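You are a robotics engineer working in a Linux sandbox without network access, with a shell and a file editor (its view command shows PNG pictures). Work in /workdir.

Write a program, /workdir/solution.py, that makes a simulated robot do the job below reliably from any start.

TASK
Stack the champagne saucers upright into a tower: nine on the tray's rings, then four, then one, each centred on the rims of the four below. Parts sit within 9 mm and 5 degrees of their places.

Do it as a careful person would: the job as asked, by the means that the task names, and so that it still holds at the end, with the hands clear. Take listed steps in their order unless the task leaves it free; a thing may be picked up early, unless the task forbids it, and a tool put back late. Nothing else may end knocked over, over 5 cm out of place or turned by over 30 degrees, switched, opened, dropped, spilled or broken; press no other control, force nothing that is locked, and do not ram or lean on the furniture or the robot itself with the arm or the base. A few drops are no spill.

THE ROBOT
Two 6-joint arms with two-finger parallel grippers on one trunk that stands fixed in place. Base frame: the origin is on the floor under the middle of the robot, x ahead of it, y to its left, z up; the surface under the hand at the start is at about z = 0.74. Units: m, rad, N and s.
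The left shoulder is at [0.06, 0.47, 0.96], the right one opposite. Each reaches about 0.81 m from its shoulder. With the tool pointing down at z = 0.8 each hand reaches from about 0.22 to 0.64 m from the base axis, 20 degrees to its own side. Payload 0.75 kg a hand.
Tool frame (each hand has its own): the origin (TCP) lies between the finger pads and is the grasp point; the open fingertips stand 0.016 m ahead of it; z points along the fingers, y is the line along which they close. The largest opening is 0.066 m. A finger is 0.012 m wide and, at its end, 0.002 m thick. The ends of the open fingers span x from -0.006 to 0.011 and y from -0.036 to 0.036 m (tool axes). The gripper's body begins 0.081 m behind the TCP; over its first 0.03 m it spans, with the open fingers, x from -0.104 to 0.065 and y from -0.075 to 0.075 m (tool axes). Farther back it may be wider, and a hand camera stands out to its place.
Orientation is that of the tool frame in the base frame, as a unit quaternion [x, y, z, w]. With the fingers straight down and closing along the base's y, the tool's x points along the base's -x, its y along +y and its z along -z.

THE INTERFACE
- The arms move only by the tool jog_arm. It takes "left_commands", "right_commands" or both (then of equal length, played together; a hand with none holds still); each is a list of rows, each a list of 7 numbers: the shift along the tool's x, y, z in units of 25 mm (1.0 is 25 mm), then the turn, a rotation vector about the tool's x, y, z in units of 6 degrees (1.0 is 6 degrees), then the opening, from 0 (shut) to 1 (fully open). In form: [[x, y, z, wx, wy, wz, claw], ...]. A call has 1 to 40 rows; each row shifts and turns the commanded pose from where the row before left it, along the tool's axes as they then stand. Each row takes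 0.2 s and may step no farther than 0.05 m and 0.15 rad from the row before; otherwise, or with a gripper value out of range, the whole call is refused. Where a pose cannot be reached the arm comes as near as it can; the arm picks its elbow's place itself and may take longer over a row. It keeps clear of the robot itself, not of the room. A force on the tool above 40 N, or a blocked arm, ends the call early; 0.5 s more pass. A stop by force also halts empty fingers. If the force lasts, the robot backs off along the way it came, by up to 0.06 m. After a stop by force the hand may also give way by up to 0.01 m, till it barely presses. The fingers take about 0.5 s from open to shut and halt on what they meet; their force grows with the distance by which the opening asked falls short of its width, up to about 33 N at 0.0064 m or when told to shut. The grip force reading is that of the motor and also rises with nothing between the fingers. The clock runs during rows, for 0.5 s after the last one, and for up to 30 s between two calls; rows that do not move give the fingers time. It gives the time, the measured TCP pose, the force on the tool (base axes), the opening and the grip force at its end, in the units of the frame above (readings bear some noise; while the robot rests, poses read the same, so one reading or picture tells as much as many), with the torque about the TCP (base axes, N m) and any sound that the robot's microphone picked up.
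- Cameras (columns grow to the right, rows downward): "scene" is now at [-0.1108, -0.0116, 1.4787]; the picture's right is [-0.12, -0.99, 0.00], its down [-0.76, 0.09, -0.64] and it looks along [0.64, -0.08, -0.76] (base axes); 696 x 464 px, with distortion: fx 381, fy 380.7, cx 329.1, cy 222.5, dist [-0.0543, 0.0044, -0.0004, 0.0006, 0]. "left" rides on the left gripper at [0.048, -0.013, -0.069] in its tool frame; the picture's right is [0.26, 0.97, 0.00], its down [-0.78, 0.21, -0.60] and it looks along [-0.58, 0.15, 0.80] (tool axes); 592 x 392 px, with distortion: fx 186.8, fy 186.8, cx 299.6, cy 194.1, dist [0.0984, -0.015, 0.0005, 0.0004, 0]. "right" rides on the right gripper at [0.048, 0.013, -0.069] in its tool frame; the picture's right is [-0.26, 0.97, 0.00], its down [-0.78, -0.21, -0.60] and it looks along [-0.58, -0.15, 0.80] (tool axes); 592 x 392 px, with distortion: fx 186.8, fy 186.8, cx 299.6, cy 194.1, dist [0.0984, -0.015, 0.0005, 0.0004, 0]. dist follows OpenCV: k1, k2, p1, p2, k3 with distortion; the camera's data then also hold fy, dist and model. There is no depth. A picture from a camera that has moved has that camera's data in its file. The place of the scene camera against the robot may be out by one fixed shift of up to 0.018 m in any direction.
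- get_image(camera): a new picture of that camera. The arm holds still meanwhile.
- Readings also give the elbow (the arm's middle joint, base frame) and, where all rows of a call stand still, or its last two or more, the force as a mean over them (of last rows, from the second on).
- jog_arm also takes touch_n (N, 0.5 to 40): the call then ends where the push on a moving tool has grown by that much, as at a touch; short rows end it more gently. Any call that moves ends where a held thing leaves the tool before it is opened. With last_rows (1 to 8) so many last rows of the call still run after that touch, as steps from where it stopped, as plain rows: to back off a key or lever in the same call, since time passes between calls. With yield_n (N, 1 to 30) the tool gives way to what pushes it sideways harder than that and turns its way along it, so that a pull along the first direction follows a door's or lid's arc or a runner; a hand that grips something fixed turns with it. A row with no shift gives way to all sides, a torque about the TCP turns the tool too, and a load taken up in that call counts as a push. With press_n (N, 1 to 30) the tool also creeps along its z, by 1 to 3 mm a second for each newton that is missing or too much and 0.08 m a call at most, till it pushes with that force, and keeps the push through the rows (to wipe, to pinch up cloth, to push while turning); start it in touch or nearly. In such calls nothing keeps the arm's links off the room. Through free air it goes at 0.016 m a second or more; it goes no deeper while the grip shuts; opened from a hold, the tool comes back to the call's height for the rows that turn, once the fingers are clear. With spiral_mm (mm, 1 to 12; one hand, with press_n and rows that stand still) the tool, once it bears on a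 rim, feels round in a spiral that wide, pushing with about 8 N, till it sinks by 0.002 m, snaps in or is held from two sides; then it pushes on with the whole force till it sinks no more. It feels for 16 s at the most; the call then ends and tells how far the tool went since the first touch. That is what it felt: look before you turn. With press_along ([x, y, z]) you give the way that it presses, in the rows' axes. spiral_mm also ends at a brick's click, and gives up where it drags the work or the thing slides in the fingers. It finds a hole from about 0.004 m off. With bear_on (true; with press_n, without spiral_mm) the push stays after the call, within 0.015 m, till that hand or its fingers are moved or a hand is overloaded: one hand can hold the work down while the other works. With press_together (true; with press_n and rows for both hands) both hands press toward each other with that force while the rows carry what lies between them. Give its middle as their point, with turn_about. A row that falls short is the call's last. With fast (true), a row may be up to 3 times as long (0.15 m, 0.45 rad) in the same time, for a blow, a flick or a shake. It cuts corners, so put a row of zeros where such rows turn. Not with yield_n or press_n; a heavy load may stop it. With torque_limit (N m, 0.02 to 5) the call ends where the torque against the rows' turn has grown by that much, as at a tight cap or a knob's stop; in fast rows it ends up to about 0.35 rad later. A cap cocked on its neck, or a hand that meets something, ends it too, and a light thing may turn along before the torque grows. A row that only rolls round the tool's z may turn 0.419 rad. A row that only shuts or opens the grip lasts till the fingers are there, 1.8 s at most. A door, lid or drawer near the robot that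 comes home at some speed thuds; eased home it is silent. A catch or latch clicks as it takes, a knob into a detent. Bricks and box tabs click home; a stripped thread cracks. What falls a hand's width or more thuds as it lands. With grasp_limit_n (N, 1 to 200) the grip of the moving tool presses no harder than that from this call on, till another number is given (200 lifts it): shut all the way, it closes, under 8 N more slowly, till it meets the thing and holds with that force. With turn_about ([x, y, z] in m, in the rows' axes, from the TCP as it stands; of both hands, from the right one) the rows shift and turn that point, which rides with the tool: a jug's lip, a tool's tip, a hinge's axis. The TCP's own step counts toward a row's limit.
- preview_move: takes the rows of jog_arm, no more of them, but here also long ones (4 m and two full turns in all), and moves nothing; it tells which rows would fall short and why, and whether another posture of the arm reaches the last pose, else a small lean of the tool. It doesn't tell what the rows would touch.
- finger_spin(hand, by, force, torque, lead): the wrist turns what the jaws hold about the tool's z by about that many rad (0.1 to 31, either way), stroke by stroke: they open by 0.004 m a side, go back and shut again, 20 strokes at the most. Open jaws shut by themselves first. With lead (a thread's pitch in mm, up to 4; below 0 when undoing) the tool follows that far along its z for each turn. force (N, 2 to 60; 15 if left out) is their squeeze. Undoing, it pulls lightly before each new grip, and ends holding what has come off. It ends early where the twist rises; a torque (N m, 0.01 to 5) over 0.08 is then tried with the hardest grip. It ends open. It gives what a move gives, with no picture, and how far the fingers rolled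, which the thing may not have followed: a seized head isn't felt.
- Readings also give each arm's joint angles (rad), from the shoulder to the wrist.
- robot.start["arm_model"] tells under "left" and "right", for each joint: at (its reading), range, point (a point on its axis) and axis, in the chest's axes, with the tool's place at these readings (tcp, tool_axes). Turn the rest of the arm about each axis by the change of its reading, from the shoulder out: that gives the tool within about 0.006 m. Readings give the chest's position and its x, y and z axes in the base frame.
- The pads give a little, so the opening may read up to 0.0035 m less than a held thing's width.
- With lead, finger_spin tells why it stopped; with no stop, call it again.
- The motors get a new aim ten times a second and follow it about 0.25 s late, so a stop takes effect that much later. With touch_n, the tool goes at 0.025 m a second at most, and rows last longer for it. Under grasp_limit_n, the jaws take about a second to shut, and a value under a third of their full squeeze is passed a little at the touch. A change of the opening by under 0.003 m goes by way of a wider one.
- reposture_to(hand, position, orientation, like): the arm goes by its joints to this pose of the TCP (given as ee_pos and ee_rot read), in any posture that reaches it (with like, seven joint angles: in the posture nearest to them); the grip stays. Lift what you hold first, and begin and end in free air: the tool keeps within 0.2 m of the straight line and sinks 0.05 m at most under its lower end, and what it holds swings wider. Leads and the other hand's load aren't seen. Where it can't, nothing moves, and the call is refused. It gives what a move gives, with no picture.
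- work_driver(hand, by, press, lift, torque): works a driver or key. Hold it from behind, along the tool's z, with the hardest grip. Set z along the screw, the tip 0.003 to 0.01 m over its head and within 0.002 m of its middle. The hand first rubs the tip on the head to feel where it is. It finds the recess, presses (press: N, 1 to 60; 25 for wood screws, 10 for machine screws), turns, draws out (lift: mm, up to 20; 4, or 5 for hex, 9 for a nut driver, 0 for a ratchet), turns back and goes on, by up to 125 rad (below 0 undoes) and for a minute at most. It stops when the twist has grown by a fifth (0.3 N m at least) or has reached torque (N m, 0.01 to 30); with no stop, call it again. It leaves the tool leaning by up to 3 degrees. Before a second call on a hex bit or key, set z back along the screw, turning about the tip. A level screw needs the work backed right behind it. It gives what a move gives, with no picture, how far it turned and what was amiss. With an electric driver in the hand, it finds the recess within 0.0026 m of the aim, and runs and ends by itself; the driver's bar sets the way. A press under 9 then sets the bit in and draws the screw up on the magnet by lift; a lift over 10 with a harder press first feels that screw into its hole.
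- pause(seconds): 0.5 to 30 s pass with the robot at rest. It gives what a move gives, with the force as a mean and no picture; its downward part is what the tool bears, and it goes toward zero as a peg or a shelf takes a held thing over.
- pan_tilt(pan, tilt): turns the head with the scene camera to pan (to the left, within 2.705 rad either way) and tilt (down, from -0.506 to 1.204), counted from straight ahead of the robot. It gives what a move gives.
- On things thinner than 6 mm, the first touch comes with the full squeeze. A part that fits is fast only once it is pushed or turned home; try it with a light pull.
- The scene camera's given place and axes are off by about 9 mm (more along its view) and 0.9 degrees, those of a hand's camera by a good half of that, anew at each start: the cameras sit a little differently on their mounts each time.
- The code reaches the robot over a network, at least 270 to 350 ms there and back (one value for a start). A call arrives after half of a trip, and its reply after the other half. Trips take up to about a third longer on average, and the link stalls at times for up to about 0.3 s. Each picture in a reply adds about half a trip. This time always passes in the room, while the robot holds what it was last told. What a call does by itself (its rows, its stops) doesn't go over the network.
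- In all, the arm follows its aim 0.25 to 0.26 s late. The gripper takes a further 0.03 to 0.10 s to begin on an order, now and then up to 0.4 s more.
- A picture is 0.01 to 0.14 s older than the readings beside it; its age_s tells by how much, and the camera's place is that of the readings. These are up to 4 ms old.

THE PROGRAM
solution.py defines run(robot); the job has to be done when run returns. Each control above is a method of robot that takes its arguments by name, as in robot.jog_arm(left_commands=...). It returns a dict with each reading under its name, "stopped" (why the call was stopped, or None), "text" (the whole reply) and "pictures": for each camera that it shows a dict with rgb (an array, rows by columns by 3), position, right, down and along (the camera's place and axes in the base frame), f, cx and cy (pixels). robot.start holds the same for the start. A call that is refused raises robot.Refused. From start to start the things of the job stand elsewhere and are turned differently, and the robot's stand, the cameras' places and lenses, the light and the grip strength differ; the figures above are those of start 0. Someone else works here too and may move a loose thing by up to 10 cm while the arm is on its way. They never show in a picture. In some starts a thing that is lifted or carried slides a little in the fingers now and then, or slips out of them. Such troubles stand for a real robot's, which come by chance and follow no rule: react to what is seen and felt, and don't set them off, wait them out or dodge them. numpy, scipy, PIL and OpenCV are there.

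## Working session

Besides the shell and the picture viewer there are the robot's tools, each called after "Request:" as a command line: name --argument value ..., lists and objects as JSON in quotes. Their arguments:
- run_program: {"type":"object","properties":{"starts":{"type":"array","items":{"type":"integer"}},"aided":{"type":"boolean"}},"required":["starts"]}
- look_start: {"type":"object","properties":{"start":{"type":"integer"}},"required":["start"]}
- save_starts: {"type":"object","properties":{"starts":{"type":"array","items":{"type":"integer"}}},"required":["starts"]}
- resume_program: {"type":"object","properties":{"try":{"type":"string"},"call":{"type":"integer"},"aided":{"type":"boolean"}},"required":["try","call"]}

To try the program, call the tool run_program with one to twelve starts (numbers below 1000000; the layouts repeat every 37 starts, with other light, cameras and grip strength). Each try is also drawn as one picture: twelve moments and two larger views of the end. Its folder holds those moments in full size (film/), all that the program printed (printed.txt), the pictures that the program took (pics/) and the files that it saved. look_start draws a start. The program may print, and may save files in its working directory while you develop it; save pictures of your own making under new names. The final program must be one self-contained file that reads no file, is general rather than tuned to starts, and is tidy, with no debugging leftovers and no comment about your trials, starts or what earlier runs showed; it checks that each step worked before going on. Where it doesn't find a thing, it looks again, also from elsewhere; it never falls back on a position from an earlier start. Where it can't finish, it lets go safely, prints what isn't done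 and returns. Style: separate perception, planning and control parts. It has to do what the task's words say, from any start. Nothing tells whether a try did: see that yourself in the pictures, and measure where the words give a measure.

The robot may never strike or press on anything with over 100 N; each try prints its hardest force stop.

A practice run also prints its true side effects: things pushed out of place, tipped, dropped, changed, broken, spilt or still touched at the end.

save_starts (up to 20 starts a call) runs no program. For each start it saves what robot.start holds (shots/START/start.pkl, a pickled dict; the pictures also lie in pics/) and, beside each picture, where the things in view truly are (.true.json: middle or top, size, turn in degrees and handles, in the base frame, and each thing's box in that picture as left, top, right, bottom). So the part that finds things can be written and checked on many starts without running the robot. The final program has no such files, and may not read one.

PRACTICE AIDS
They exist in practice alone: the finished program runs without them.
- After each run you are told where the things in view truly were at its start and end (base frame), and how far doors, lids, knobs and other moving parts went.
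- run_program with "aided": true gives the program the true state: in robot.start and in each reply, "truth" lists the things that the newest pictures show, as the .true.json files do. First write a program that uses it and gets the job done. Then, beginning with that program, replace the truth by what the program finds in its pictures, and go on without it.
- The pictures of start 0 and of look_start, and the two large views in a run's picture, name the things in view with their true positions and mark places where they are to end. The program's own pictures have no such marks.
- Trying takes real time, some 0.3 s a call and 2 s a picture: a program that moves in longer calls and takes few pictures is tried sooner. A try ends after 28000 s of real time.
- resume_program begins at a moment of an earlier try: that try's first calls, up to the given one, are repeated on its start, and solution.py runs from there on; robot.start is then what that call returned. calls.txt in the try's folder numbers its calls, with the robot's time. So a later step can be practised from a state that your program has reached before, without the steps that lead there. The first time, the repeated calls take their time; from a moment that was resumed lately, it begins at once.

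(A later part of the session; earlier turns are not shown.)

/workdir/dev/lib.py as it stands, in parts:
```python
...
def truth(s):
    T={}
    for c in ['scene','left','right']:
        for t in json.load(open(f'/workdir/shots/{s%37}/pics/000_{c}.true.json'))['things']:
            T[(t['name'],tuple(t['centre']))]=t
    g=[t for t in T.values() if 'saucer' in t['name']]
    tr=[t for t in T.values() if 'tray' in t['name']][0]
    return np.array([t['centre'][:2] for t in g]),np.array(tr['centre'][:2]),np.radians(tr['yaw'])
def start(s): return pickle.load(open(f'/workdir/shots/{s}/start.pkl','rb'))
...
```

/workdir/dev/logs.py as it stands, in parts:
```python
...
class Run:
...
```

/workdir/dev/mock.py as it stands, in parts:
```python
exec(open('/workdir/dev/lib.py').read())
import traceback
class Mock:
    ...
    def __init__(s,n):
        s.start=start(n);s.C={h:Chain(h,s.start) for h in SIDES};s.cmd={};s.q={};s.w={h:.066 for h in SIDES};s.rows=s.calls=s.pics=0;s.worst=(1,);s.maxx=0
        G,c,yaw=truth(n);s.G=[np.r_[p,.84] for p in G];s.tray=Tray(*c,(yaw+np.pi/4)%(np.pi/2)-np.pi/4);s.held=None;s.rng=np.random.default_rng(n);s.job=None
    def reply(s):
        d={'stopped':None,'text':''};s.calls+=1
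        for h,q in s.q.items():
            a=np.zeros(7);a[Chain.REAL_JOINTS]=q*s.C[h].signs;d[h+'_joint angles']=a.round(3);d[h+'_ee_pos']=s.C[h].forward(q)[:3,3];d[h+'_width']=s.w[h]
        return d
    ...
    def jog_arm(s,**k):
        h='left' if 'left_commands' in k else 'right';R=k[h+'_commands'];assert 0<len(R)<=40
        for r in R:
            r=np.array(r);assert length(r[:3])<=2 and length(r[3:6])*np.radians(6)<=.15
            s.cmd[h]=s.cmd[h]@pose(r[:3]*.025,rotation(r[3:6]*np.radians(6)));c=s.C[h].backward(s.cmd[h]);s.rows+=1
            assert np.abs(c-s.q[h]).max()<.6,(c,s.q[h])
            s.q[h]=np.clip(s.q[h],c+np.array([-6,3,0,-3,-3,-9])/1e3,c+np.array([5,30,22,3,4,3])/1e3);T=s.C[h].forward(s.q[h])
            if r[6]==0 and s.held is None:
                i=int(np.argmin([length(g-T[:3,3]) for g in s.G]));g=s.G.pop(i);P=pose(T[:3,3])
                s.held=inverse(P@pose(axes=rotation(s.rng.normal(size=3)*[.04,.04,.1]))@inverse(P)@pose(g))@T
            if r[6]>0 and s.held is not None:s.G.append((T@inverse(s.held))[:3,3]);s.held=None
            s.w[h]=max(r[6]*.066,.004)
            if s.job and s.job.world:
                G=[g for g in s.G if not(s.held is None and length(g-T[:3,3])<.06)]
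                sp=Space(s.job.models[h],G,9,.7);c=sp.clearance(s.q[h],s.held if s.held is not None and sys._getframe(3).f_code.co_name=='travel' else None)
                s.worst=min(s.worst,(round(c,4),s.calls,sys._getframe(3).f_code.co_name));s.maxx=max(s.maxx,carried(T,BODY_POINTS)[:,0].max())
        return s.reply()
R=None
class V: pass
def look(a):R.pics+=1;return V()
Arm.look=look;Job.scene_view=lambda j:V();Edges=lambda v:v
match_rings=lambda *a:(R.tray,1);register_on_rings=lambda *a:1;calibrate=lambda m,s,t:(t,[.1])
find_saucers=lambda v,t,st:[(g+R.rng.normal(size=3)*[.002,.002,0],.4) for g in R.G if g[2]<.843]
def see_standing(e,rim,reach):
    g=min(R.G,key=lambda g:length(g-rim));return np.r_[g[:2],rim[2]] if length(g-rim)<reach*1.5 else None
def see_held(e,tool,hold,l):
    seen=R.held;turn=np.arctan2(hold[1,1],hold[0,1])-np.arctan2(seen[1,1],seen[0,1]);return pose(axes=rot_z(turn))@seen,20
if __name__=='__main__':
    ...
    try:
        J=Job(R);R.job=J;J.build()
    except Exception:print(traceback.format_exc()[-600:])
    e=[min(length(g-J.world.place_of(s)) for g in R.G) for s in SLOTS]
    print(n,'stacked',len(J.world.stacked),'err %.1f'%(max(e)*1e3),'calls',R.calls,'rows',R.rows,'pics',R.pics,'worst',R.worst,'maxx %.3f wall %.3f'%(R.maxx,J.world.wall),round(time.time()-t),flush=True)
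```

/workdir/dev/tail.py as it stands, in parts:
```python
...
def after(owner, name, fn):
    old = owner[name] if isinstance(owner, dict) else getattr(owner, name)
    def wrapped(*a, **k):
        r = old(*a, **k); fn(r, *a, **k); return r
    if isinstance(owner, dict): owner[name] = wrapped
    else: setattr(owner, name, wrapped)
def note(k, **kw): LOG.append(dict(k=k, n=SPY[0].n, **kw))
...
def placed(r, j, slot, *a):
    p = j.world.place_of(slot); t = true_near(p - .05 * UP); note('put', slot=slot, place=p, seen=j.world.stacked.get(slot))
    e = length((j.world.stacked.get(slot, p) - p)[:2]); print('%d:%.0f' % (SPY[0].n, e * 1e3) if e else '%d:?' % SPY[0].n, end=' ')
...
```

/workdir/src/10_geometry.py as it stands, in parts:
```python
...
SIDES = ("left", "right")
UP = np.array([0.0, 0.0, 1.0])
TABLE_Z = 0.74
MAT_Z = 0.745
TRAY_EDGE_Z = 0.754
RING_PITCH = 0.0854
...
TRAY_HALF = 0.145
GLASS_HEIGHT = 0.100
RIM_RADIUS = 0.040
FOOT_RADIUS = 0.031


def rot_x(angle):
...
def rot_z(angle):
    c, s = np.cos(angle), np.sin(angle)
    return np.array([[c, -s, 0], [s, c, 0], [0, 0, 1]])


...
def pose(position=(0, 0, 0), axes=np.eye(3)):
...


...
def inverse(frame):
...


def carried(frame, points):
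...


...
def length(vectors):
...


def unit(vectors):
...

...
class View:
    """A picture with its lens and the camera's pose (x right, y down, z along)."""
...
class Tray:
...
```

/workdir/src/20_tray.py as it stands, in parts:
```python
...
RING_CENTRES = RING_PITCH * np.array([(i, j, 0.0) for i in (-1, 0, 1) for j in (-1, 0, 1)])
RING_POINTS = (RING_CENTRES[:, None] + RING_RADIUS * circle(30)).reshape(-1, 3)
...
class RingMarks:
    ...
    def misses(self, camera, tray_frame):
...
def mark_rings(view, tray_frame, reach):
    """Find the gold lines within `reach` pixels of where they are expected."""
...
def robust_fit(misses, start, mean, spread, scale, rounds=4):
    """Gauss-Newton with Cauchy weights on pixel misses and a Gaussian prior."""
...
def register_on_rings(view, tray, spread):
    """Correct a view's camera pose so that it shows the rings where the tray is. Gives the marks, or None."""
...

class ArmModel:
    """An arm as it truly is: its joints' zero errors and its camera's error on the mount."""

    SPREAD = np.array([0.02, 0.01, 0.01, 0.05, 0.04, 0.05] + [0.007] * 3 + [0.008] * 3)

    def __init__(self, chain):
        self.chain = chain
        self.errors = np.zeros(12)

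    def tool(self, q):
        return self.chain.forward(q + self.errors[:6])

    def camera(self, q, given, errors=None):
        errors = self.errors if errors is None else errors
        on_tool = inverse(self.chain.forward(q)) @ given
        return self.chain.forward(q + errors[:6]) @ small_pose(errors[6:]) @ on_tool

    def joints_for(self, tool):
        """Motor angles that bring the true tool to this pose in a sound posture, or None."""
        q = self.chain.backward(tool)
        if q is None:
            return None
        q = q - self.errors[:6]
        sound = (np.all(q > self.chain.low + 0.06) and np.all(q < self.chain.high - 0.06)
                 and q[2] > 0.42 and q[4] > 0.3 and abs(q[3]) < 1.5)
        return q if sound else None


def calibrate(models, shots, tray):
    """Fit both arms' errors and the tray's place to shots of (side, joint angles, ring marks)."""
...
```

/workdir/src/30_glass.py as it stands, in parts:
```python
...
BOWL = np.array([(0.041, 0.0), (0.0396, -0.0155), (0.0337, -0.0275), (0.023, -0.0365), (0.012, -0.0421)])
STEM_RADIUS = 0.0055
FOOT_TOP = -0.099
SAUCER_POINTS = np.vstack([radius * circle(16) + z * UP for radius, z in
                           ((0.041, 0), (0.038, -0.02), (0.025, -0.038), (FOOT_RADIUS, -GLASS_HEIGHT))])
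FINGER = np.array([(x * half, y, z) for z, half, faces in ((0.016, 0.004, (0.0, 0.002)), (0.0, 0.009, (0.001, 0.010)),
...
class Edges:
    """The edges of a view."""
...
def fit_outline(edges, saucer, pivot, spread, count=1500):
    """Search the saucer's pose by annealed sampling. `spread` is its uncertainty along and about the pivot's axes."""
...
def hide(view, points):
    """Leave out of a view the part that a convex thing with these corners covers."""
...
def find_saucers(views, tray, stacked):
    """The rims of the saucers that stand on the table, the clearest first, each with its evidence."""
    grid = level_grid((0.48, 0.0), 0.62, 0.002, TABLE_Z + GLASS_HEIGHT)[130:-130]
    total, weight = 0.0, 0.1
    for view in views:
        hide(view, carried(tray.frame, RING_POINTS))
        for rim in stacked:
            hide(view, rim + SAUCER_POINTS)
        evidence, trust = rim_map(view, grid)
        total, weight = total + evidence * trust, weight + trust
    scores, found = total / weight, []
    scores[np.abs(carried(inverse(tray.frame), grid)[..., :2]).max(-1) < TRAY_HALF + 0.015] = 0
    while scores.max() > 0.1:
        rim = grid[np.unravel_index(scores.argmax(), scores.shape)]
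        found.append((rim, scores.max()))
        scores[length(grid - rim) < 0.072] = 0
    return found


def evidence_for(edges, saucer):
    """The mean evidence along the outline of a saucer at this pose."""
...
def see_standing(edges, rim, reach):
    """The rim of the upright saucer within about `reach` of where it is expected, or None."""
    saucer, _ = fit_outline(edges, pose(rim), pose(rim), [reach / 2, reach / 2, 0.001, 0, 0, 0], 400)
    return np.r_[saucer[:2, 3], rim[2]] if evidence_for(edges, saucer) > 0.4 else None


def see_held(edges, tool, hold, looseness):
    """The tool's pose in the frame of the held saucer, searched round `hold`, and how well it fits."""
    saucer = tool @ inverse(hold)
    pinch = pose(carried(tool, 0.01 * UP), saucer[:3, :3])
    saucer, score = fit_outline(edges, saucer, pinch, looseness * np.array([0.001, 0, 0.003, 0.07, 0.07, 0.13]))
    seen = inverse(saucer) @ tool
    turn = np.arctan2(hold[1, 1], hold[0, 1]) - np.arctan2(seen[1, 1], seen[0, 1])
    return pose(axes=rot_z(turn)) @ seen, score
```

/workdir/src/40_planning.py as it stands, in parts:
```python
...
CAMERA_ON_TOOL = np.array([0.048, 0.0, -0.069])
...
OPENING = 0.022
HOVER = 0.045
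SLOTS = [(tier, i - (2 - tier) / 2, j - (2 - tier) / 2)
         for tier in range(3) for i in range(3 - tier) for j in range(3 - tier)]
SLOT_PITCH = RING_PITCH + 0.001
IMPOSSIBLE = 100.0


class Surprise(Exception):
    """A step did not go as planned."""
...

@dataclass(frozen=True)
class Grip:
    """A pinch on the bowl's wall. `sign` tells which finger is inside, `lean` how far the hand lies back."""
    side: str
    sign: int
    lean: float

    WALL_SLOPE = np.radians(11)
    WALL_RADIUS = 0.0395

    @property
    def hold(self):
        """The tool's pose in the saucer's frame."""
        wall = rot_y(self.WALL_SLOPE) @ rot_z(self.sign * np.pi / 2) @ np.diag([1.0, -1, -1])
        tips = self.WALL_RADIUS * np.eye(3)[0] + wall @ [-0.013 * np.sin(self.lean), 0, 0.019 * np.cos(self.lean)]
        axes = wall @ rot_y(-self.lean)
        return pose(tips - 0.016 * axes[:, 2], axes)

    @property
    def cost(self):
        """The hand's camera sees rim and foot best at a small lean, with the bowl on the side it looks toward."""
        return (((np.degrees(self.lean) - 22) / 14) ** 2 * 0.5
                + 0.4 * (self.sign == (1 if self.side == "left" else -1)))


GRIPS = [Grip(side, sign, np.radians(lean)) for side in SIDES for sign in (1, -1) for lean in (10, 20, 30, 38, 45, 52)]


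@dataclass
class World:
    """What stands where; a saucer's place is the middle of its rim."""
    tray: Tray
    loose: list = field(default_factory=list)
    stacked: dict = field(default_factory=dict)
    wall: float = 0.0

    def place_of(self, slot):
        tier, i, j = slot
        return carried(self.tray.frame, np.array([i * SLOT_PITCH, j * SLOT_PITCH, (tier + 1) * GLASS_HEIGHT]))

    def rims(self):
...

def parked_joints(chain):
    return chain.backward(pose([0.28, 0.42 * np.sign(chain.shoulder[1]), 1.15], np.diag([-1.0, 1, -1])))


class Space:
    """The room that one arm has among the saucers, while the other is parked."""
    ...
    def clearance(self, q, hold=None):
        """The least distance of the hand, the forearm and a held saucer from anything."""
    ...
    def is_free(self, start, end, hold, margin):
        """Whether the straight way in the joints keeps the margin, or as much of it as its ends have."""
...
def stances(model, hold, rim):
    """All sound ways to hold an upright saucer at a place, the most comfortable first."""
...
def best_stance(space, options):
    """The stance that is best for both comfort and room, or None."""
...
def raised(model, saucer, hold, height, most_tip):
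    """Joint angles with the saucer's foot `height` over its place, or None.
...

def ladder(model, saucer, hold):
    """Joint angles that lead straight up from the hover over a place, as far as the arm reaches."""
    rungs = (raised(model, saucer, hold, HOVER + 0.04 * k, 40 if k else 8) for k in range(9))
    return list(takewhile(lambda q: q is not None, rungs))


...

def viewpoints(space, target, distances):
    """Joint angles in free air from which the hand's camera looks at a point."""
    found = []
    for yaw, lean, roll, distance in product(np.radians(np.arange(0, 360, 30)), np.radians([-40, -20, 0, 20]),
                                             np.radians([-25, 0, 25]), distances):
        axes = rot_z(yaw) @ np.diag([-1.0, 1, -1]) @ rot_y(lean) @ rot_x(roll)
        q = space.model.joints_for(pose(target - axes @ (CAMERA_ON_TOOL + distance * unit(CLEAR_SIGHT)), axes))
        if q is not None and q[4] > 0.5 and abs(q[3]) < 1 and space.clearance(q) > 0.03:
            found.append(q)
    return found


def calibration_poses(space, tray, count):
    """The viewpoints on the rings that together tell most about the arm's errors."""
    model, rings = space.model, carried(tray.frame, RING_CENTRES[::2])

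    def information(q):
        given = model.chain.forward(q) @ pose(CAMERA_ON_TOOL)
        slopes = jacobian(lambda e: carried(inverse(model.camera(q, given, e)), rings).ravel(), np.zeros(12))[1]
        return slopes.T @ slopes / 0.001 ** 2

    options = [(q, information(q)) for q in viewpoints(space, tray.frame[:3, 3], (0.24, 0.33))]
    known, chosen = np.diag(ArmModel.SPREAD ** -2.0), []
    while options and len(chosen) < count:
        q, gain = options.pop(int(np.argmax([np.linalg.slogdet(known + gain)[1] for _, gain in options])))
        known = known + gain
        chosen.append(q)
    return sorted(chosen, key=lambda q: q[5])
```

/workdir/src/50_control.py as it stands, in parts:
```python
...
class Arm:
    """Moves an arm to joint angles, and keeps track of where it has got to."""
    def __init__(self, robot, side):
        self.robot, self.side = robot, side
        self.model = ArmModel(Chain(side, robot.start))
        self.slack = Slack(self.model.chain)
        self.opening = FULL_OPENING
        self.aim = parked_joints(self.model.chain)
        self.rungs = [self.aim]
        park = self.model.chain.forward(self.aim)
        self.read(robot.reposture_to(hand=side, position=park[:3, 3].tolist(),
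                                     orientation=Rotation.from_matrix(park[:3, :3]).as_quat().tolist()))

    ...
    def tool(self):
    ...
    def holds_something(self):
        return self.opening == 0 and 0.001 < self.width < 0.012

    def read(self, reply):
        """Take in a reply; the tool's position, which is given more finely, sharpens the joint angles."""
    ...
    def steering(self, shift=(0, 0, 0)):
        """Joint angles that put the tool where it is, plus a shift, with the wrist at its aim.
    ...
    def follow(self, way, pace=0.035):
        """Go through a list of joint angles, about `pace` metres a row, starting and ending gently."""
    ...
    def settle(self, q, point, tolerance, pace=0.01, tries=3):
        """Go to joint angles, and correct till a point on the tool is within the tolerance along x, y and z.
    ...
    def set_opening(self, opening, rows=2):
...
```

```bash
cd /workdir; python3 - <<'E'
def sub(p,pairs):
    s=open(p).read()
    for a,b in pairs:
        if isinstance(a,tuple):
            i=s.index(a[0]);j=s.index(a[1],i) if a[1] else len(s);s=s[:i]+b+s[j:]
        else:
            assert a in s,a
            s=s.replace(a,b)
    open(p,'w').write(s)
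sub('src/10_geometry.py',[("FOOT_RADIUS = 0.031\n","FOOT_RADIUS = 0.031\nRIM_LEVEL = TABLE_Z + GLASS_HEIGHT\n")])
sub('src/20_tray.py',[("class ArmModel:",'''def moved_tray(view, tray):
    """The tray's new place if a calibrated view clearly shows its rings elsewhere, or None."""
    def agreement(place):
        return (np.abs(mark_rings(view, place.frame, 3).misses(view.pose, place.frame)) < 1.5).sum()

    if agreement(tray) > 60:
        return None
    found, _ = match_rings(view, (tray.x, tray.y), 0.11, tray.yaw + np.radians(np.arange(-24, 25, 3)), (1.0,))
    for reach in (5, 3):
        marks, values = mark_rings(view, found.frame, reach), np.array([found.x, found.y, found.yaw])
        found = Tray(*robust_fit(lambda v: marks.misses(view.pose, Tray(*v).frame), values, values,
                                 [0.01, 0.01, 0.05], reach / 4))
    far = length(carried(found.frame, RING_CENTRES) - carried(tray.frame, RING_CENTRES)).max() > 0.008
    return found if far and agreement(found) > 2 * agreement(tray) + 30 else None


class ArmModel:''')])
sub('src/30_glass.py',[
("0.62, 0.002, TABLE_Z + GLASS_HEIGHT)","0.62, 0.002, RIM_LEVEL)"),
("        hide(view, carried(tray.frame, RING_POINTS))\n","        hide(view, carried(tray.frame, RING_CENTRES * TRAY_HALF / RING_PITCH + (TRAY_EDGE_Z - MAT_Z) * UP))\n"),
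(("def see_held(",None),'''def see_held(edges, tool, hold):
    """The tool's pose in the frame of the held saucer, which may have slid since it was `hold`."""
    saucer = tool @ inverse(hold)
    pinch, spread = pose(carried(tool, 0.01 * UP), saucer[:3, :3]), np.array([0.001, 0, 0.004, 0.07, 0.07, 0.13])
    best, best_score = fit_outline(edges, saucer, pinch, 0.15 * spread)
    for looseness in (1, 2):
        other, score = fit_outline(edges, saucer, pinch, looseness * spread)
        if score > best_score + 1.0:
            best, best_score = other, score
        if evidence_for(edges, best) > CLEAR_OUTLINE + 0.08:
            break
    if evidence_for(edges, best) < CLEAR_OUTLINE:
        return hold
    seen = inverse(best) @ tool
    return pose(axes=rot_z(np.arctan2(hold[1, 1], hold[0, 1]) - np.arctan2(seen[1, 1], seen[0, 1]))) @ seen
'''),
("evidence_for(edges, saucer) > 0.4 ","evidence_for(edges, saucer) > CLEAR_OUTLINE "),
("STEM_RADIUS = 0.0055\n","STEM_RADIUS = 0.0055\nCLEAR_OUTLINE = 0.4\nCLEAR_RIM = 0.24\n"),
])
sub('src/40_planning.py',[
("IMPOSSIBLE = 100.0\n","WELL_PLACED = 0.0045\nIMPOSSIBLE = 100.0\n"),
(("@dataclass\nclass World:","def parked_joints"),'''@dataclass
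class World:
    """What stands where; a saucer's place is the middle of its rim. Nothing is known to be free beyond `wall`."""
    tray: Tray
    wall: float
    loose: list = field(default_factory=list)
    stacked: dict = field(default_factory=dict)
    mishaps: list = field(default_factory=list)

    def place_of(self, slot):
        tier, i, j = slot
        return carried(self.tray.frame, np.array([i * SLOT_PITCH, j * SLOT_PITCH, (tier + 1) * GLASS_HEIGHT]))

    def open_slots(self):
        return [slot for slot in SLOTS if slot not in self.stacked]

    def full_tiers(self):
        return min((slot[0] for slot in self.open_slots()), default=TIERS)

    def offset(self, slot):
        return length(self.stacked[slot] - self.place_of(slot))

    def rims(self, but=None):
        return [rim for rim in self.loose + list(self.stacked.values()) if rim is not but]

    def add(self, rim):
        slot = next((slot for slot in self.open_slots() if length(self.place_of(slot) - rim) < RIM_RADIUS), None)
        if slot is None:
            self.loose.append(rim)
        else:
            self.stacked[slot] = rim

    def remove(self, rim):
        self.loose = [other for other in self.loose if other is not rim]
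        self.stacked = {slot: other for slot, other in self.stacked.items() if other is not rim}

    def move_tray(self, tray):
        motion, self.tray = tray.frame @ inverse(self.tray.frame), tray
        self.stacked = {slot: carried(motion, rim) for slot, rim in self.stacked.items()}

    def failed_grips(self, rim):
        return [grip for place, grip in self.mishaps if length(place - rim) < 0.02]


'''),
("SLOTS = [(tier, i - (2 - tier) / 2, j - (2 - tier) / 2)\n         for tier in range(3) for i in range(3 - tier) for j in range(3 - tier)]",
 "TIERS = 3\nSLOTS = [(tier, i, j) for tier in range(TIERS)\n         for i, j in product((np.arange(TIERS - tier) - (TIERS - tier - 1) / 2).tolist(), repeat=2)]"),
(("def ladder(","def viewpoints"),'''def ladder(space, saucer, hold):
    """Joint angles that lead straight up from the hover over a place, as far as there is reach and room."""
    rungs = (raised(space.model, saucer, hold, HOVER + 0.04 * k, 40 if k else 12) for k in range(9))
    return list(takewhile(lambda q: q is not None and space.clearance(q) > 0, rungs))


def route(space, margin, ascent, descent, hold):
    """The way up one ladder and across to a rung of the other, as low as is free, with that rung's number, or None."""
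    up, down = ([k for k, q in enumerate(rungs) if space.clearance(q, hold) >= margin or len(rungs) == 1]
                for rungs in (ascent, descent))
    for across in ([], [parked_joints(space.model.chain)]):
        for i, j in sorted(product(up, down), key=sum):
            way = [ascent[i], *across, descent[j]]
            if all(space.is_free(a, b, hold, margin) for a, b in zip(way, way[1:])):
                return ascent[:i] + way, j
    return None


class Planner:
    """Chooses the next saucer, its grip and its slot so that all the others can still follow."""

    def __init__(self, models, world):
        self.models, self.world = models, world
        self.known = {}
        self.corrections = []

    def stance(self, grip, rim, others):
        key = (grip, *np.round(rim, 4))
        if key not in self.known:
            self.known[key] = stances(self.models[grip.side], grip.hold, rim)
        return best_stance(Space(self.models[grip.side], others, self.world.wall), self.known[key])

    def costs(self, rim, others):
        """For each grip, the cost of holding a saucer at this place."""
        others, failed = [other for other in others if other is not rim], self.world.failed_grips(rim)
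        found = {grip: self.stance(grip, rim, others) for grip in GRIPS}
        return np.array([IMPOSSIBLE if stance is None else stance.cost + grip.cost / 2 + 4 * failed.count(grip)
                         for grip, stance in found.items()])

    def table(self, slots):
        """Costs by saucer, slot and grip, each among the saucers that will be in the tower by then."""
        world, lowest = self.world, slots[0][0]
        places = {slot: world.stacked.get(slot, world.place_of(slot)) for slot in SLOTS}
        picks, table = {}, []
        for tier in {slot[0] for slot in slots}:
            tower = [places[s] for s in SLOTS if s in world.stacked or tier > lowest and s[0] <= min(tier, 1)]
            picks[tier] = np.array([self.costs(rim, world.loose + tower) for rim in world.loose])
        for slot in slots:
            around = [places[s] for s in SLOTS if s[0] < slot[0] or s in world.stacked
                      or s[0] == slot[0] and s[1] >= slot[1]]
            costs = (picks[slot[0]] + self.costs(places[slot], world.loose + around)) * (2 if slot[0] else 1)
            table.append(np.where(costs < IMPOSSIBLE, costs, IMPOSSIBLE * (2 if slot[0] == lowest else 1)))
        return np.stack(table, 1)

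    def next_move(self, side):
        """The saucer, grip and slot of the next move, or None. `side` is the arm that is out now."""
        slots, moves = self.world.open_slots()[:len(self.world.loose)], []
        if not slots:
            return None
        table = self.table(slots)
        for i, j in zip(*linear_sum_assignment(table.min(2))):
            grip = GRIPS[table[i, j].argmin()]
            if table[i, j].min() < IMPOSSIBLE and slots[j][0] == slots[0][0]:
                urgency = slots[j][1] + 10 * max(grip.lean - 0.55, 0) + 0.3 * (grip.side == side)
                moves.append((urgency, self.world.loose[i], grip, slots[j]))
        return max(moves, key=lambda move: move[0])[1:] if moves else None

    def correction(self):
        """A move that sets right a saucer of the uppermost tier that stands off its place, or None."""
        world = self.world
        for slot, rim in world.stacked.items():
            if slot[0] == max(world.stacked)[0] and world.offset(slot) > WELL_PLACED and self.corrections.count(slot) < 2:
                self.corrections.append(slot)
                costs = self.costs(rim, world.rims()) + self.costs(world.place_of(slot), world.rims(but=rim))
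                if costs.min() < IMPOSSIBLE:
                    return rim, GRIPS[costs.argmin()], slot
        return None


'''),
("def calibration_poses(",'''def overhead_viewpoint(space, target, distances):
    """The viewpoint from which the camera looks most steeply down on a point, or None."""
    return max(viewpoints(space, target, distances), default=None,
               key=lambda q: unit(carried(space.model.tool(q), CAMERA_ON_TOOL) - target)[2])


def calibration_poses('''),
])
sub('src/50_control.py',[("        self.rungs = [self.aim]\n",""),("0.001 < self.width < 0.012","0.0004 < self.width < 0.009")])
E
cat > src/60_job.py <<'E'


class Mover:
    """Takes the hands about the room, one at a time, while the other waits in its parking place."""

    def __init__(self, arms, world):
        self.arms, self.world = arms, world
        self.arm = arms["left"]
        self.hold = None

    def space(self, floor=TRAY_EDGE_Z, but=None):
        return Space(self.arm.model, self.world.rims(but), self.world.wall, floor)

    def way_up(self):
        hold = np.eye(4) if self.hold is None else self.hold
        return ladder(self.space(), self.arm.tool @ inverse(hold), hold)

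    def rise(self):
        rungs = self.way_up()
        if rungs:
            self.arm.follow(rungs[:1], 0.012)

    def travel(self, rungs, lowest=0, floor=RIM_LEVEL):
        """Go over to a ladder, above the floor if it can, and down it as far as rung `lowest`. Gives the rung reached."""
        ascent = [self.arm.steering(), *self.way_up()]
        for height, margin in ((floor, 0.022), (floor, 0.008), (TRAY_EDGE_Z, 0.008)):
            found = route(self.space(height), margin, ascent, rungs, self.hold)
            if found:
                way, rung = found
                self.arm.follow(way + rungs[lowest:rung][::-1])
                return min(lowest, rung)
        raise Surprise("no free way was found")

    def park(self):
        parked = parked_joints(self.arm.model.chain)
        if np.abs(self.arm.q - parked).max() > 0.1:
            self.travel([parked])

    def use(self, side):
        if side != self.arm.side:
            self.park()
            self.arm = self.arms[side]

    def look_down_on(self, target, distances):
        """Views of a point from above: one, or none where the hand cannot get there."""
        q = overhead_viewpoint(self.space(RIM_LEVEL), target, distances)
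        if q is None:
            return []
        self.travel([q])
        return [self.arm.look()]

    def approach(self, saucer, hold, height, tolerance, tries=3):
        """Bring the grip's place on a saucer, held or not, to `height` over where it is to be. Gives the height left."""
        q = raised(self.arm.model, saucer, hold, height, 4)
        if q is None:
            raise Surprise("the place is out of reach")
        point = np.zeros(3) if self.hold is None else carried(inverse(hold), -0.05 * UP)
        miss = self.arm.settle(q, point, tolerance, 0.007 if height < 0.02 else 0.02, tries)
        if length(miss / (np.array(tolerance) + 0.005)) > 1:
            raise Surprise("the hand did not get where it was sent")
        return height - miss[2]


# ======================================================================================
# The job
# ======================================================================================

MOST_SURPRISES = 14


class GiveUp(Exception):
    """The job cannot be finished."""


class Job:
    """Builds the tower a saucer at a time, and looks again whenever a step does not go as planned."""

    def __init__(self, robot):
        self.robot = robot
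        self.arms = {side: Arm(robot, side) for side in SIDES}
        self.models = {side: arm.model for side, arm in self.arms.items()}
        self.world = World(None, 0.0)
        self.mover = Mover(self.arms, self.world)
        self.planner = Planner(self.models, self.world)
        self.calibrated = False
        self.inspected_tiers = 0
        self.unconfirmed = set()

    @property
    def arm(self):
        return self.mover.arm

    # ---- finding things

    def scene_view(self, pan=None):
        if pan is not None:
            self.robot.pan_tilt(pan=pan, tilt=0.85)
        return View(self.robot.get_image(camera="scene")["pictures"]["scene"])

    def find_tray(self, pan):
        """Find the tray, and learn on its rings how the arms and their cameras are off."""
        mover, floor = self.mover, RIM_LEVEL + 0.025
        tray, _ = match_rings(self.scene_view(pan), (0.45, 0), 0.25, np.radians(np.arange(-45, 45, 3)), (0.97, 1, 1.03))
        self.world.tray, self.world.wall = tray, min(tray.x + TRAY_HALF, 0.62)
        shots = []
        for side in SIDES:
            mover.use(side)
            for q in calibration_poses(mover.space(floor), tray, 8):
                mover.travel([q], floor=floor)
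                marks = register_on_rings(self.arm.look(), tray, [0.03] * 3 + [0.08] * 3)
                if marks is not None:
                    shots.append((side, self.arm.q, marks))
            if sum(shot[0] == side for shot in shots) < 5:
                raise Surprise("the tray's rings were not seen well")
        self.world.tray, misses = calibrate(self.models, shots, tray)
        if np.median(misses) > 0.5:
            raise Surprise("the pictures of the rings do not agree")
        self.calibrated = True

    def overview(self, pans):
        """Views from both parked hands and from the head."""
        self.mover.park()
        views = [arm.look() for arm in self.arms.values()]
        for view in views:
            self.follow_tray(view)
        for pan in pans:
            views.append(self.scene_view(pan))
            register_on_rings(views[-1], self.world.tray, [0.02] * 6)
        return views

    def closer_views(self):
        """Views of both sides of the table from above."""
        views = []
        for side, y in zip(SIDES, (0.3, -0.3)):
            self.mover.use(side)
            for x in (-0.06, 0.14):
                views += self.mover.look_down_on(np.array([self.world.tray.x + x, y, RIM_LEVEL]), (0.24, 0.3))
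        return views

    def survey(self):
        """Find the saucers that are not in the tower yet; while some are unclear, look from more places."""
        world, views = self.world, []
        for look in (lambda: self.overview([None]), lambda: self.closer_views() + self.overview([0.3, -0.3, 0.0])):
            views += look()
            found = [(rim, score * 0.85 ** len(world.failed_grips(rim)))
                     for rim, score in find_saucers(views, world.tray, world.stacked.values())]
            found = sorted(found, key=lambda item: -item[1])[:len(world.open_slots())]
            world.loose = [rim for rim, score in found if score > 0.75 * CLEAR_RIM]
            clear = [rim for rim, score in found if score > CLEAR_RIM]
            world.wall = max([world.wall] + [rim[0] + RIM_RADIUS + 0.008 for rim in clear])
            if len(clear) == len(world.open_slots()):
                break

    def follow_tray(self, view):
        """Whether a view shows that the tray has been moved; its new place is noted."""
        tray = moved_tray(view, self.world.tray)
        if tray is not None:
            self.world.move_tray(tray)
        return tray is not None

    def see_standing(self, rim, reach):
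        return see_standing(Edges(self.arm.look()), rim, reach)

    def inspect(self, tier):
        """Measure from above where the saucers of a full tier stand, before anything is set on them."""
        unseen = {slot for slot in SLOTS if slot[0] == tier}
        for side in sorted(SIDES, key=lambda side: side != self.arm.side):
            if unseen:
                self.mover.use(side)
                for view in self.mover.look_down_on(self.world.place_of((tier, 0, 0)), (0.17, 0.21)):
                    edges = Edges(view)
                    for slot in sorted(unseen):
                        seen = see_standing(edges, self.world.stacked[slot], 0.006)
                        if seen is not None:
                            self.world.stacked[slot] = seen
                            unseen.remove(slot)
        self.unconfirmed |= unseen

    # ---- one saucer

    def pick(self, rim, grip):
        """Pinch a saucer's wall and lift it. It is looked at twice on the way down, as someone may be moving it."""
        mover, arm = self.mover, self.arm
        axes = self.planner.stance(grip, rim, self.world.rims(but=rim)).saucer[:3, :3]
        arm.opening = OPENING
        mover.travel(ladder(mover.space(), pose(rim, axes), grip.hold))
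        first = self.see_standing(rim, 0.014)
        if first is None or length(first - rim) > 0.025:
            raise Surprise("the saucer is no longer where it was")
        mover.approach(pose(first, axes), grip.hold, 0.028, [0.004, 0.004, 0.008])
        second = self.see_standing(first, 0.008)
        if second is None or length(second - first) > 0.005:
            raise Surprise("the saucer does not stand still")
        mover.approach(pose((first + second) / 2, axes), grip.hold, 0, [0.0025, 0.0025, 0.0025], tries=2)
        arm.set_opening(0, 3)
        if not arm.holds_something:
            raise Surprise("the fingers missed the saucer")
        self.world.remove(rim)
        mover.hold = grip.hold

    def check_hold(self):
        """See how the saucer sits in the fingers now, and that the tray is still in its place."""
        if not self.arm.holds_something:
            raise Surprise("the saucer has left the fingers")
        view = self.arm.look()
        self.mover.hold = see_held(Edges(view), self.arm.tool, self.mover.hold)
        if self.follow_tray(view):
            raise Surprise("the tray has been moved")

    def lower_onto(self, place):
        """Carry the held saucer over a place and lower it, upright, till it all but stands there."""
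        mover = self.mover
        stance = best_stance(mover.space(), stances(self.arm.model, mover.hold, place))
        if stance is None:
            raise Surprise("the hand has no room at the saucer's place")
        rung = mover.travel(ladder(mover.space(), stance.saucer, mover.hold), 2)
        self.check_hold()
        self.arm.follow(ladder(mover.space(), stance.saucer, mover.hold)[rung::-1], 0.025)
        mover.approach(stance.saucer, mover.hold, 0.025, [0.003, 0.003, 0.008])
        mover.approach(stance.saucer, mover.hold, 0.010, [0.002, 0.002, 0.005])
        self.check_hold()
        mover.approach(stance.saucer, mover.hold, 0.005, [0.0014, 0.0014, 0.003])
        for _ in range(2):
            if mover.approach(stance.saucer, mover.hold, 0.0005, [0.003, 0.003, 0.003], tries=1) < 0.0035:
                break

    def deliver(self, slot, origin):
        """Lower the held saucer onto its slot or, where that fails or the pinch is too shallow, where it came from.

        Gives the place that it was meant for last."""
        for attempt in range(6):
            place = self.world.place_of(slot)
            try:
                self.mover.rise()
                self.check_hold()
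                if attempt > 2 or carried(self.mover.hold, 0.016 * UP)[2] > -0.007:
                    place = origin
                self.lower_onto(place)
                return place
            except Surprise as surprise:
                print("While carrying:", surprise)
                if not self.arm.holds_something:
                    return place
        raise GiveUp("the saucer in the hand could not be set down")

    def let_go(self):
        self.arm.set_opening(OPENING)
        self.mover.hold = None
        self.mover.rise()

    def confirm(self, place, grip):
        """See that a saucer stands at or near a place, and note where."""
        near = length(self.arm.tool[:3, 3] - place) < 0.08
        seen = self.see_standing(place, 0.01) if near else None
        for lowest in (0, 1):
            stance = self.planner.stance(grip, place, self.world.rims()) if seen is None else None
            if stance is not None:
                self.mover.travel(ladder(self.mover.space(), stance.saucer, grip.hold), lowest)
                seen = self.see_standing(place, 0.025)
        if seen is None:
            raise Surprise("the saucer does not stand where it was to")
        self.world.add(seen)

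    def move(self, rim, grip, slot):
        self.mover.use(grip.side)
        try:
            self.pick(rim, grip)
        except Surprise:
            self.world.mishaps.append((rim, grip))
            raise
        place = self.deliver(slot, rim)
        self.let_go()
        self.confirm(place, grip)
        if place is rim:
            raise Surprise("the saucer had to be put back")

    # ---- the tower

    def advance(self):
        """Do the next thing that the tower needs. Gives False when nothing is left."""
        move = self.planner.correction()
        if move is None and self.world.full_tiers() > self.inspected_tiers:
            self.inspect(self.inspected_tiers)
            self.inspected_tiers += 1
        elif move is None and not self.world.open_slots():
            return False
        else:
            move = move or self.planner.next_move(self.arm.side)
            if move is None:
                raise Surprise("no saucer is known that can be brought to the tower")
            self.move(*move)
        return True

    def build(self):
        for surprises in range(MOST_SURPRISES):
            try:
                if surprises:
                    self.let_go()
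                    self.mover.park()
                if not self.calibrated:
                    self.find_tray((None, 0.0, 0.25, -0.25)[surprises % 4])
                self.survey()
                while self.advance():
                    pass
                return
            except Surprise as surprise:
                print("Looking again:", surprise)
        raise GiveUp("too many steps went wrong")

    def finish(self):
        """Take the hand away, but never drop what it holds, and tell what is not done."""
        try:
            if self.mover.hold is None and self.arm.opening == 0:
                self.let_go()
            self.mover.park()
        except (Surprise, self.robot.Refused) as trouble:
            print("The arm could not be parked:", trouble)
        world = self.world
        faults = {"still empty": world.open_slots(),
                  "off their places": [slot for slot in world.stacked if world.offset(slot) > 0.008],
                  "not seen in the last check": sorted(self.unconfirmed)}
        for fault, slots in faults.items():
            if slots:
                print(f"Not done; slots (tier, row, column) {fault}:", *slots)
        if not any(faults.values()):
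            print("The tower stands; the farthest saucer is seen %.0f mm off its place."
                  % (1000 * max(map(world.offset, SLOTS))))


def run(robot):
    try:
        job = Job(robot)
    except (Surprise, robot.Refused) as trouble:
        print("Nothing is done: the arms could not be brought to their parking places:", trouble)
        return
    try:
        job.build()
    except (GiveUp, robot.Refused) as trouble:
        print("Giving up:", trouble)
    job.finish()
E
python3 - <<'E'
p='/workdir/dev/mock.py';s=open(p).read()
s=s.replace("Job.scene_view=lambda j:V()","Job.scene_view=lambda j,p:V();moved_tray=lambda *a:None")
s=s.replace("def see_held(e,tool,hold,l):","def see_held(e,tool,hold):").replace("@seen,20","@seen")
s=s.replace("if s.job and s.job.world:","if s.job:")
s=s.replace("i=int(np.argmin([length(g-T[:3,3]) for g in s.G]));g=s.G.pop(i)","i=int(np.argmin([length(g-T[:3,3]) for g in s.G]));g=s.G.pop(i);s.picks+=1")
s=s.replace("s.job=None","s.job=None;s.picks=0;s.when=s.rng.integers(14) if DISTURB else -1;s.wall=np.ceil((max(g[0] for g in s.G)+.045)*20)/20")
s=s.replace("    def reply(s):","""    def pan_tilt(s,**k):return s.reply()
    def disturb(s,rim):
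        if s.picks!=s.when or rim[2]>.842:return
        s.when=-1;g=min(s.G,key=lambda g:length(g-rim));y=[a[1] for a in truth(s.n)[0]]
        for _ in range(99):
            a=s.rng.uniform(0,7);p=g+s.rng.uniform(.03,.1)*np.array([np.cos(a),np.sin(a),0])
            if all(o is g or length(o-p)>.088 for o in s.G) and np.abs(p[:2]-[s.tray.x,s.tray.y]).max()>.185 and s.wall-.46<p[0]<s.wall-.045 and min(y)-.04<p[1]<max(y)+.04:g[:]=p;s.moved=p.round(3);return
    def reply(s):""").replace("s.start=start(n);","s.n=n;s.moved=None;s.start=start(n%37);")
s=s.replace("def see_standing(e,rim,reach):\n","def see_standing(e,rim,reach):\n    R.disturb(rim)\n")
s=s.replace("import traceback","import traceback,os\nDISTURB=os.environ.get('D')").replace("J.build()","J.build();J.mover.park()").replace("'calls',R.calls","'moved',R.moved,'calls',R.calls")
open(p,'w').write(s)
E
export OMP_NUM_THREADS=1; (D=1 timeout 500 python3 dev/mock.py 0 1 2 3  > tmp/m1.txt 2>&1 &  D=1 timeout 500 python3 dev/mock.py 8 9 10 11 > tmp/m2.txt 2>&1; wait); cat tmp/m1.txt tmp/m2.txt
```

```text
Looking again: the saucer is no longer where it was
0 stacked 14 err 1.4 moved [0.509 0.208 0.84 ] calls 217 rows 1762 pics 108 worst (np.float64(0.0146), 73, 'rise') maxx 0.705 wall 0.729 18
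Looking again: the saucer is no longer where it was
1 stacked 14 err 1.0 moved [ 0.36  -0.243  0.84 ] calls 217 rows 1716 pics 108 worst (np.float64(0.0163), 204, 'settle') maxx 0.663 wall 0.686 21
Looking again: the saucer is no longer where it was
2 stacked 14 err 1.4 moved [ 0.467 -0.274  0.84 ] calls 216 rows 1666 pics 108 worst (np.float64(0.0162), 75, 'settle') maxx 0.654 wall 0.690 21
Looking again: the saucer is no longer where it was
3 stacked 14 err 2.0 moved [ 0.659 -0.424  0.84 ] calls 219 rows 1749 pics 108 worst (np.float64(0.0123), 117, 'settle') maxx 0.680 wall 0.708 19
Looking again: the saucer is no longer where it was
8 stacked 14 err 1.1 moved [0.531 0.247 0.84 ] calls 216 rows 1701 pics 108 worst (np.float64(0.0141), 74, 'settle') maxx 0.666 wall 0.692 19
Looking again: the saucer is no longer where it was
9 stacked 14 err 1.8 moved [0.314 0.246 0.84 ] calls 219 rows 1728 pics 108 worst (np.float64(0.0152), 118, 'rise') maxx 0.710 wall 0.745 18
Looking again: the saucer is no longer where it was
10 stacked 14 err 1.5 moved [ 0.31  -0.179  0.84 ] calls 218 rows 1774 pics 108 worst (np.float64(0.0144), 36, 'settle') maxx 0.640 wall 0.655 19
Looking again: the saucer is no longer where it was
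11 stacked 14 err 1.1 moved [0.212 0.275 0.84 ] calls 219 rows 1839 pics 108 worst (np.float64(-0.014), 44, 'travel') maxx 0.609 wall 0.639 29
```

```bash
cd /workdir; python3 - <<'E'
exec(open('/workdir/dev/lib.py').read())
for n in range(37):
    G,c,y=truth(n);print(n,len(G),c,'x %.2f..%.2f y %.2f..%.2f'%(G[:,0].min(),G[:,0].max(),G[:,1].min(),G[:,1].max()),end=' | ' if n%2==0 else '\n')
E
cat dev/tail.py | sed -n 20,62p
```

```text
0 14 [ 0.421 -0.043] x 0.32..0.68 y -0.40..0.31 | 1 14 [0.426 0.067] x 0.28..0.64 y -0.31..0.41
2 14 [0.408 0.012] x 0.27..0.64 y -0.35..0.36 | 3 14 [ 0.447 -0.046] x 0.27..0.66 y -0.41..0.30
4 14 [ 0.47 -0.04] x 0.33..0.69 y -0.41..0.32 | 5 14 [ 0.434 -0.031] x 0.33..0.68 y -0.42..0.35
6 14 [0.404 0.044] x 0.28..0.66 y -0.32..0.42 | 7 14 [0.4   0.024] x 0.28..0.64 y -0.35..0.36
8 14 [ 0.396 -0.047] x 0.27..0.65 y -0.39..0.34 | 9 14 [ 0.452 -0.034] x 0.33..0.70 y -0.40..0.31
10 14 [0.532 0.024] x 0.27..0.61 y -0.34..0.38 | 11 14 [0.343 0.019] x 0.23..0.59 y -0.35..0.38
12 14 [ 0.398 -0.022] x 0.26..0.64 y -0.39..0.34 | 13 14 [0.396 0.019] x 0.27..0.64 y -0.36..0.34
14 14 [0.42 0.01] x 0.27..0.64 y -0.32..0.38 | 15 14 [0.41  0.049] x 0.27..0.63 y -0.32..0.41
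16 14 [ 0.396 -0.098] x 0.27..0.64 y -0.44..0.30 | 17 14 [ 0.419 -0.104] x 0.27..0.65 y -0.46..0.29
18 14 [ 0.398 -0.035] x 0.27..0.66 y -0.42..0.31 | 19 14 [ 0.41  -0.041] x 0.28..0.63 y -0.42..0.32
20 14 [ 0.418 -0.131] x 0.27..0.66 y -0.50..0.22 | 21 14 [ 0.426 -0.123] x 0.32..0.69 y -0.49..0.24
22 14 [ 0.42 -0.04] x 0.28..0.64 y -0.40..0.31 | 23 14 [ 0.386 -0.047] x 0.27..0.63 y -0.41..0.32
24 14 [0.473 0.004] x 0.33..0.69 y -0.34..0.35 | 25 14 [ 0.403 -0.092] x 0.27..0.64 y -0.45..0.26
26 14 [ 0.415 -0.039] x 0.27..0.66 y -0.40..0.32 | 27 14 [ 0.398 -0.093] x 0.28..0.63 y -0.47..0.26
28 14 [ 0.382 -0.073] x 0.26..0.62 y -0.43..0.25 | 29 14 [0.443 0.004] x 0.33..0.69 y -0.37..0.35
30 14 [ 0.42 -0.09] x 0.27..0.66 y -0.43..0.27 | 31 14 [ 0.466 -0.054] x 0.33..0.69 y -0.40..0.33
32 14 [ 0.391 -0.037] x 0.28..0.65 y -0.39..0.31 | 33 14 [ 0.323 -0.143] x 0.23..0.60 y -0.48..0.21
34 14 [ 0.468 -0.124] x 0.31..0.68 y -0.50..0.22 | 35 14 [ 0.406 -0.049] x 0.27..0.63 y -0.40..0.33
36 14 [ 0.446 -0.031] x 0.33..0.69 y -0.39..0.31 |                 if d.get('stopped') or 'short' in d.get('text', ''): print('TEXT', s.n, d['text'][:300].split('time_s')[0])
            LOG.append(e); return d
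        return call
JOB = []; SPY = []
def callers():
    f = sys._getframe(2); L = []
    while f and f.f_code.co_name != 'run':
        if f.f_code.co_name not in ('wrapped', 'send', 'call'): L.append(f.f_code.co_name)
        f = f.f_back
    return L[::-1]
def true_near(p):
    T = [t for t in (SPY[0].truth or []) if 'saucer' in t['name']]
    return min(T, key=lambda t: length(np.array(t['centre']) - p)) if T else None
def after(owner, name, fn):
    old = owner[name] if isinstance(owner, dict) else getattr(owner, name)
    def wrapped(*a, **k):
        r = old(*a, **k); fn(r, *a, **k); return r
    if isinstance(owner, dict): owner[name] = wrapped
    else: setattr(owner, name, wrapped)
def note(k, **kw): LOG.append(dict(k=k, n=SPY[0].n, **kw))
def mm(v): return '(' + ' '.join('%.1f' % (x * 1e3) for x in v) + ')'
after(Arm, 'follow', lambda r, a, way, *_, **k: note('follow', h=a.side, way=way, q=a.q, aim=a.aim, held=JOB[0].hold is not None))
after(Job, 'find_tray', lambda r, j: note('cal', errors={h: m.errors for h, m in j.models.items()}, tray=vars(j.world.tray).copy()))
after(globals(), 'find_saucers', lambda r, *a: (note('survey', found=r), print('survey', SPY[0].n, ' '.join('%.0f' % (100*s) for _, s in r[max(0,len(SLOTS)-len(a[2])-2):len(SLOTS)-len(a[2])+1]))))
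after(globals(), 'see_standing', lambda r, e, rim, *a: note('standing', rim=rim, seen=r, ev=None if r is None else evidence_for(e, pose(r))))
after(Job, 'check_hold', lambda r, j, *a: note('held', hold=j.hold, saucer=j.arm.tool @ inverse(j.hold)))
after(Planner, 'next_move', lambda r, *a: r and note('move', rim=r[0], grip=(r[1].side, r[1].sign, r[1].lean), slot=r[2]))
def placed(r, j, slot, *a):
    p = j.world.place_of(slot); t = true_near(p - .05 * UP); note('put', slot=slot, place=p, seen=j.world.stacked.get(slot))
    e = length((j.world.stacked.get(slot, p) - p)[:2]); print('%d:%.0f' % (SPY[0].n, e * 1e3) if e else '%d:?' % SPY[0].n, end=' ')
after(Job, 'put', placed)
_init = Job.__init__
def _job(j, robot): _init(j, robot); JOB[:] = [j]
Job.__init__ = _job
_run = run
def run(robot):
    t0 = time.time(); SPY[:] = [Spy(robot)]; LOG.clear(); JOB.clear()
    LOG.append(dict(k='start', n=0, start={k: v for k, v in robot.start.items() if k != 'pictures'}))
    try: _run(SPY[0])
    except Exception: print(traceback.format_exc()[-1500:])
    finally:
        pickle.dump(LOG, open('log.pkl', 'wb')); print('real %.0f cpu %.0f calls %d sim %.0f' % (time.time() - t0, time.process_time(), SPY[0].n, SPY[0].last['time_s']))
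```

```bash
cd /workdir; python3 - <<'E'
p='/workdir/dev/tail.py';s=open(p).read()
s=s.replace("JOB[0].hold","JOB[0].mover.hold").replace("hold=j.hold, saucer=j.arm.tool @ inverse(j.hold)","hold=j.mover.hold, saucer=j.arm.tool @ inverse(j.mover.hold)").replace("lambda r, j: note('cal'","lambda r, j, *a: note('cal'")
i=s.index("def placed");j=s.index("_init = ")
s=s[:i]+'''def placed(r, j, p, *a):
    slot = min(SLOTS, key=lambda s: length(j.world.place_of(s) - p)); note('put', slot=slot, place=p, seen=j.world.stacked.get(slot))
    print('%d:%.0f' % (SPY[0].n, length((j.world.stacked.get(slot, p) - p)[:2]) * 1e3), end=' ')
after(Job, 'confirm', placed)
after(Job, 'inspect', lambda r, j, t: print('[' + ' '.join('%.0f' % (1e3 * j.world.offset(s)) for s in SLOTS if s[0] == t) + ']', end=' '))
after(Planner, 'correction', lambda r, *a: r and (print('FIX', r[2], end=' '), note('move', rim=r[0], grip=(r[1].side, r[1].sign, r[1].lean), slot=r[2])))
after(Job, 'follow_tray', lambda r, j, *a: r and print('TRAY', SPY[0].n, j.world.tray))
'''+s[j:]
open(p,'w').write(s)
E
cat > dev/f1.py <<'E'
exec(open('/workdir/dev/logs.py').read())
rng=np.random.default_rng(1);fa=0;det=[];n0=0;EV=[];SH=[];t0=0
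for name in sys.argv[1:]:
  R=Run(name)
  for e in R.L:
    if e['k']=='move':slot=e['slot']
    if e['k']=='held':
        v=R.view(e['n']);t=time.time();m=moved_tray(v,R.tray);t0+=time.time()-t;n0+=1
        if m:print('FALSE',name,e['n'],m,R.tray)
        if 'put' in R.pics[e['n']]['by'] and slot[0]==0:
            a=rng.uniform(0,7);d=rng.uniform(.02,.1);fake=Tray(R.tray.x+d*np.cos(a),R.tray.y+d*np.sin(a),R.tray.yaw+rng.normal()*.1);m=moved_tray(v,fake)
            det.append('-' if m is None else '%.0f'%(1e3*length(carried(m.frame,RING_CENTRES)-carried(R.tray.frame,RING_CENTRES)).max()))
    if e['k']=='standing' and e['seen'] is not None:
        v=R.view(e['n']);E=Edges(v);a=rng.uniform(0,7);d=rng.uniform(.012,.035);p=e['seen']+d*np.array([np.cos(a),np.sin(a),0])
        G,_=fit_outline(E,pose(p),pose(p),[.007,.007,.001,0,0,0],400);SH.append((d,length((G[:3,3]-e['seen'])[:2]),evidence_for(E,G),'put' in R.pics[e['n']]['by']))
  print(name,' '.join(det));det=[]
print(n0,t0/n0);S=np.array(SH)
for k in(0,1):
    X=S[S[:,3]==k];ok=X[:,1]<.003;print('found',ok.sum(),'of',len(X),'max d',X[ok,0].max(),'wrong: ev',np.sort(X[~ok,2])[::-1][:8],'err',X[~ok][np.argsort(-X[~ok,2])[:8],1],'min d',X[~ok,0].min())
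E
export OMP_NUM_THREADS=1; time (python3 dev/f1.py 012_start2 012_start3 012_start4 > tmp/m1.txt & python3 dev/f1.py 012_start7 012_start8 012_start9 > tmp/m2.txt; wait); cat tmp/m1.txt tmp/m2.txt
```

```text
012_start2 0 0 0 0 0 85 - 85 0 1 - - - 86 - 1 - 0
012_start3 1 1 85 87 0 1 0 0 - 86 1 1 - 1 1 86 - -
012_start4 - 120 122 122 - - 85 1 0 0 86 2 86 1 0 0 0 1
126 0.033125606794205925
found 32 of 42 max d 0.0310031369757368 wrong: ev [0.2611 0.2265 0.2131 0.1921 0.1909 0.1729 0.1622 0.1506] err [0.0352 0.032  0.0208 0.0352 0.0383 0.0308 0.0253 0.0258] min d 0.027953325198167053
found 35 of 42 max d 0.03052531820550964 wrong: ev [0.5648 0.3043 0.2872 0.2781 0.2355 0.2184 0.1966] err [0.0032 0.0338 0.0285 0.0308 0.0341 0.0415 0.0314] min d 0.024820404242090935
012_start7 1 0 1 85 1 1 - 87 86 1 - - 1 1 - 85 - -
012_start8 - - 1 85 1 86 - 1 0 0 85 85 - 85 85 85 - -
012_start9 - - 1 1 1 1 1 0 1 0 0 1 1 1 1 1 - 87
127 0.0363645384630819
found 31 of 43 max d 0.03281505912881698 wrong: ev [0.5265 0.2757 0.2606 0.2302 0.222  0.2188 0.2156 0.1985] err [0.0033 0.0444 0.0456 0.0459 0.0311 0.0138 0.0406 0.0476] min d 0.018355199324188515
found 34 of 42 max d 0.0310031369757368 wrong: ev [0.5581 0.346  0.3297 0.3155 0.2763 0.253  0.251  0.2302] err [0.003  0.0431 0.0403 0.0406 0.0476 0.0377 0.0445 0.0205] min d 0.012737871018217536
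real	1m23.467s
user	2m41.735s
sys	0m1.823s
```

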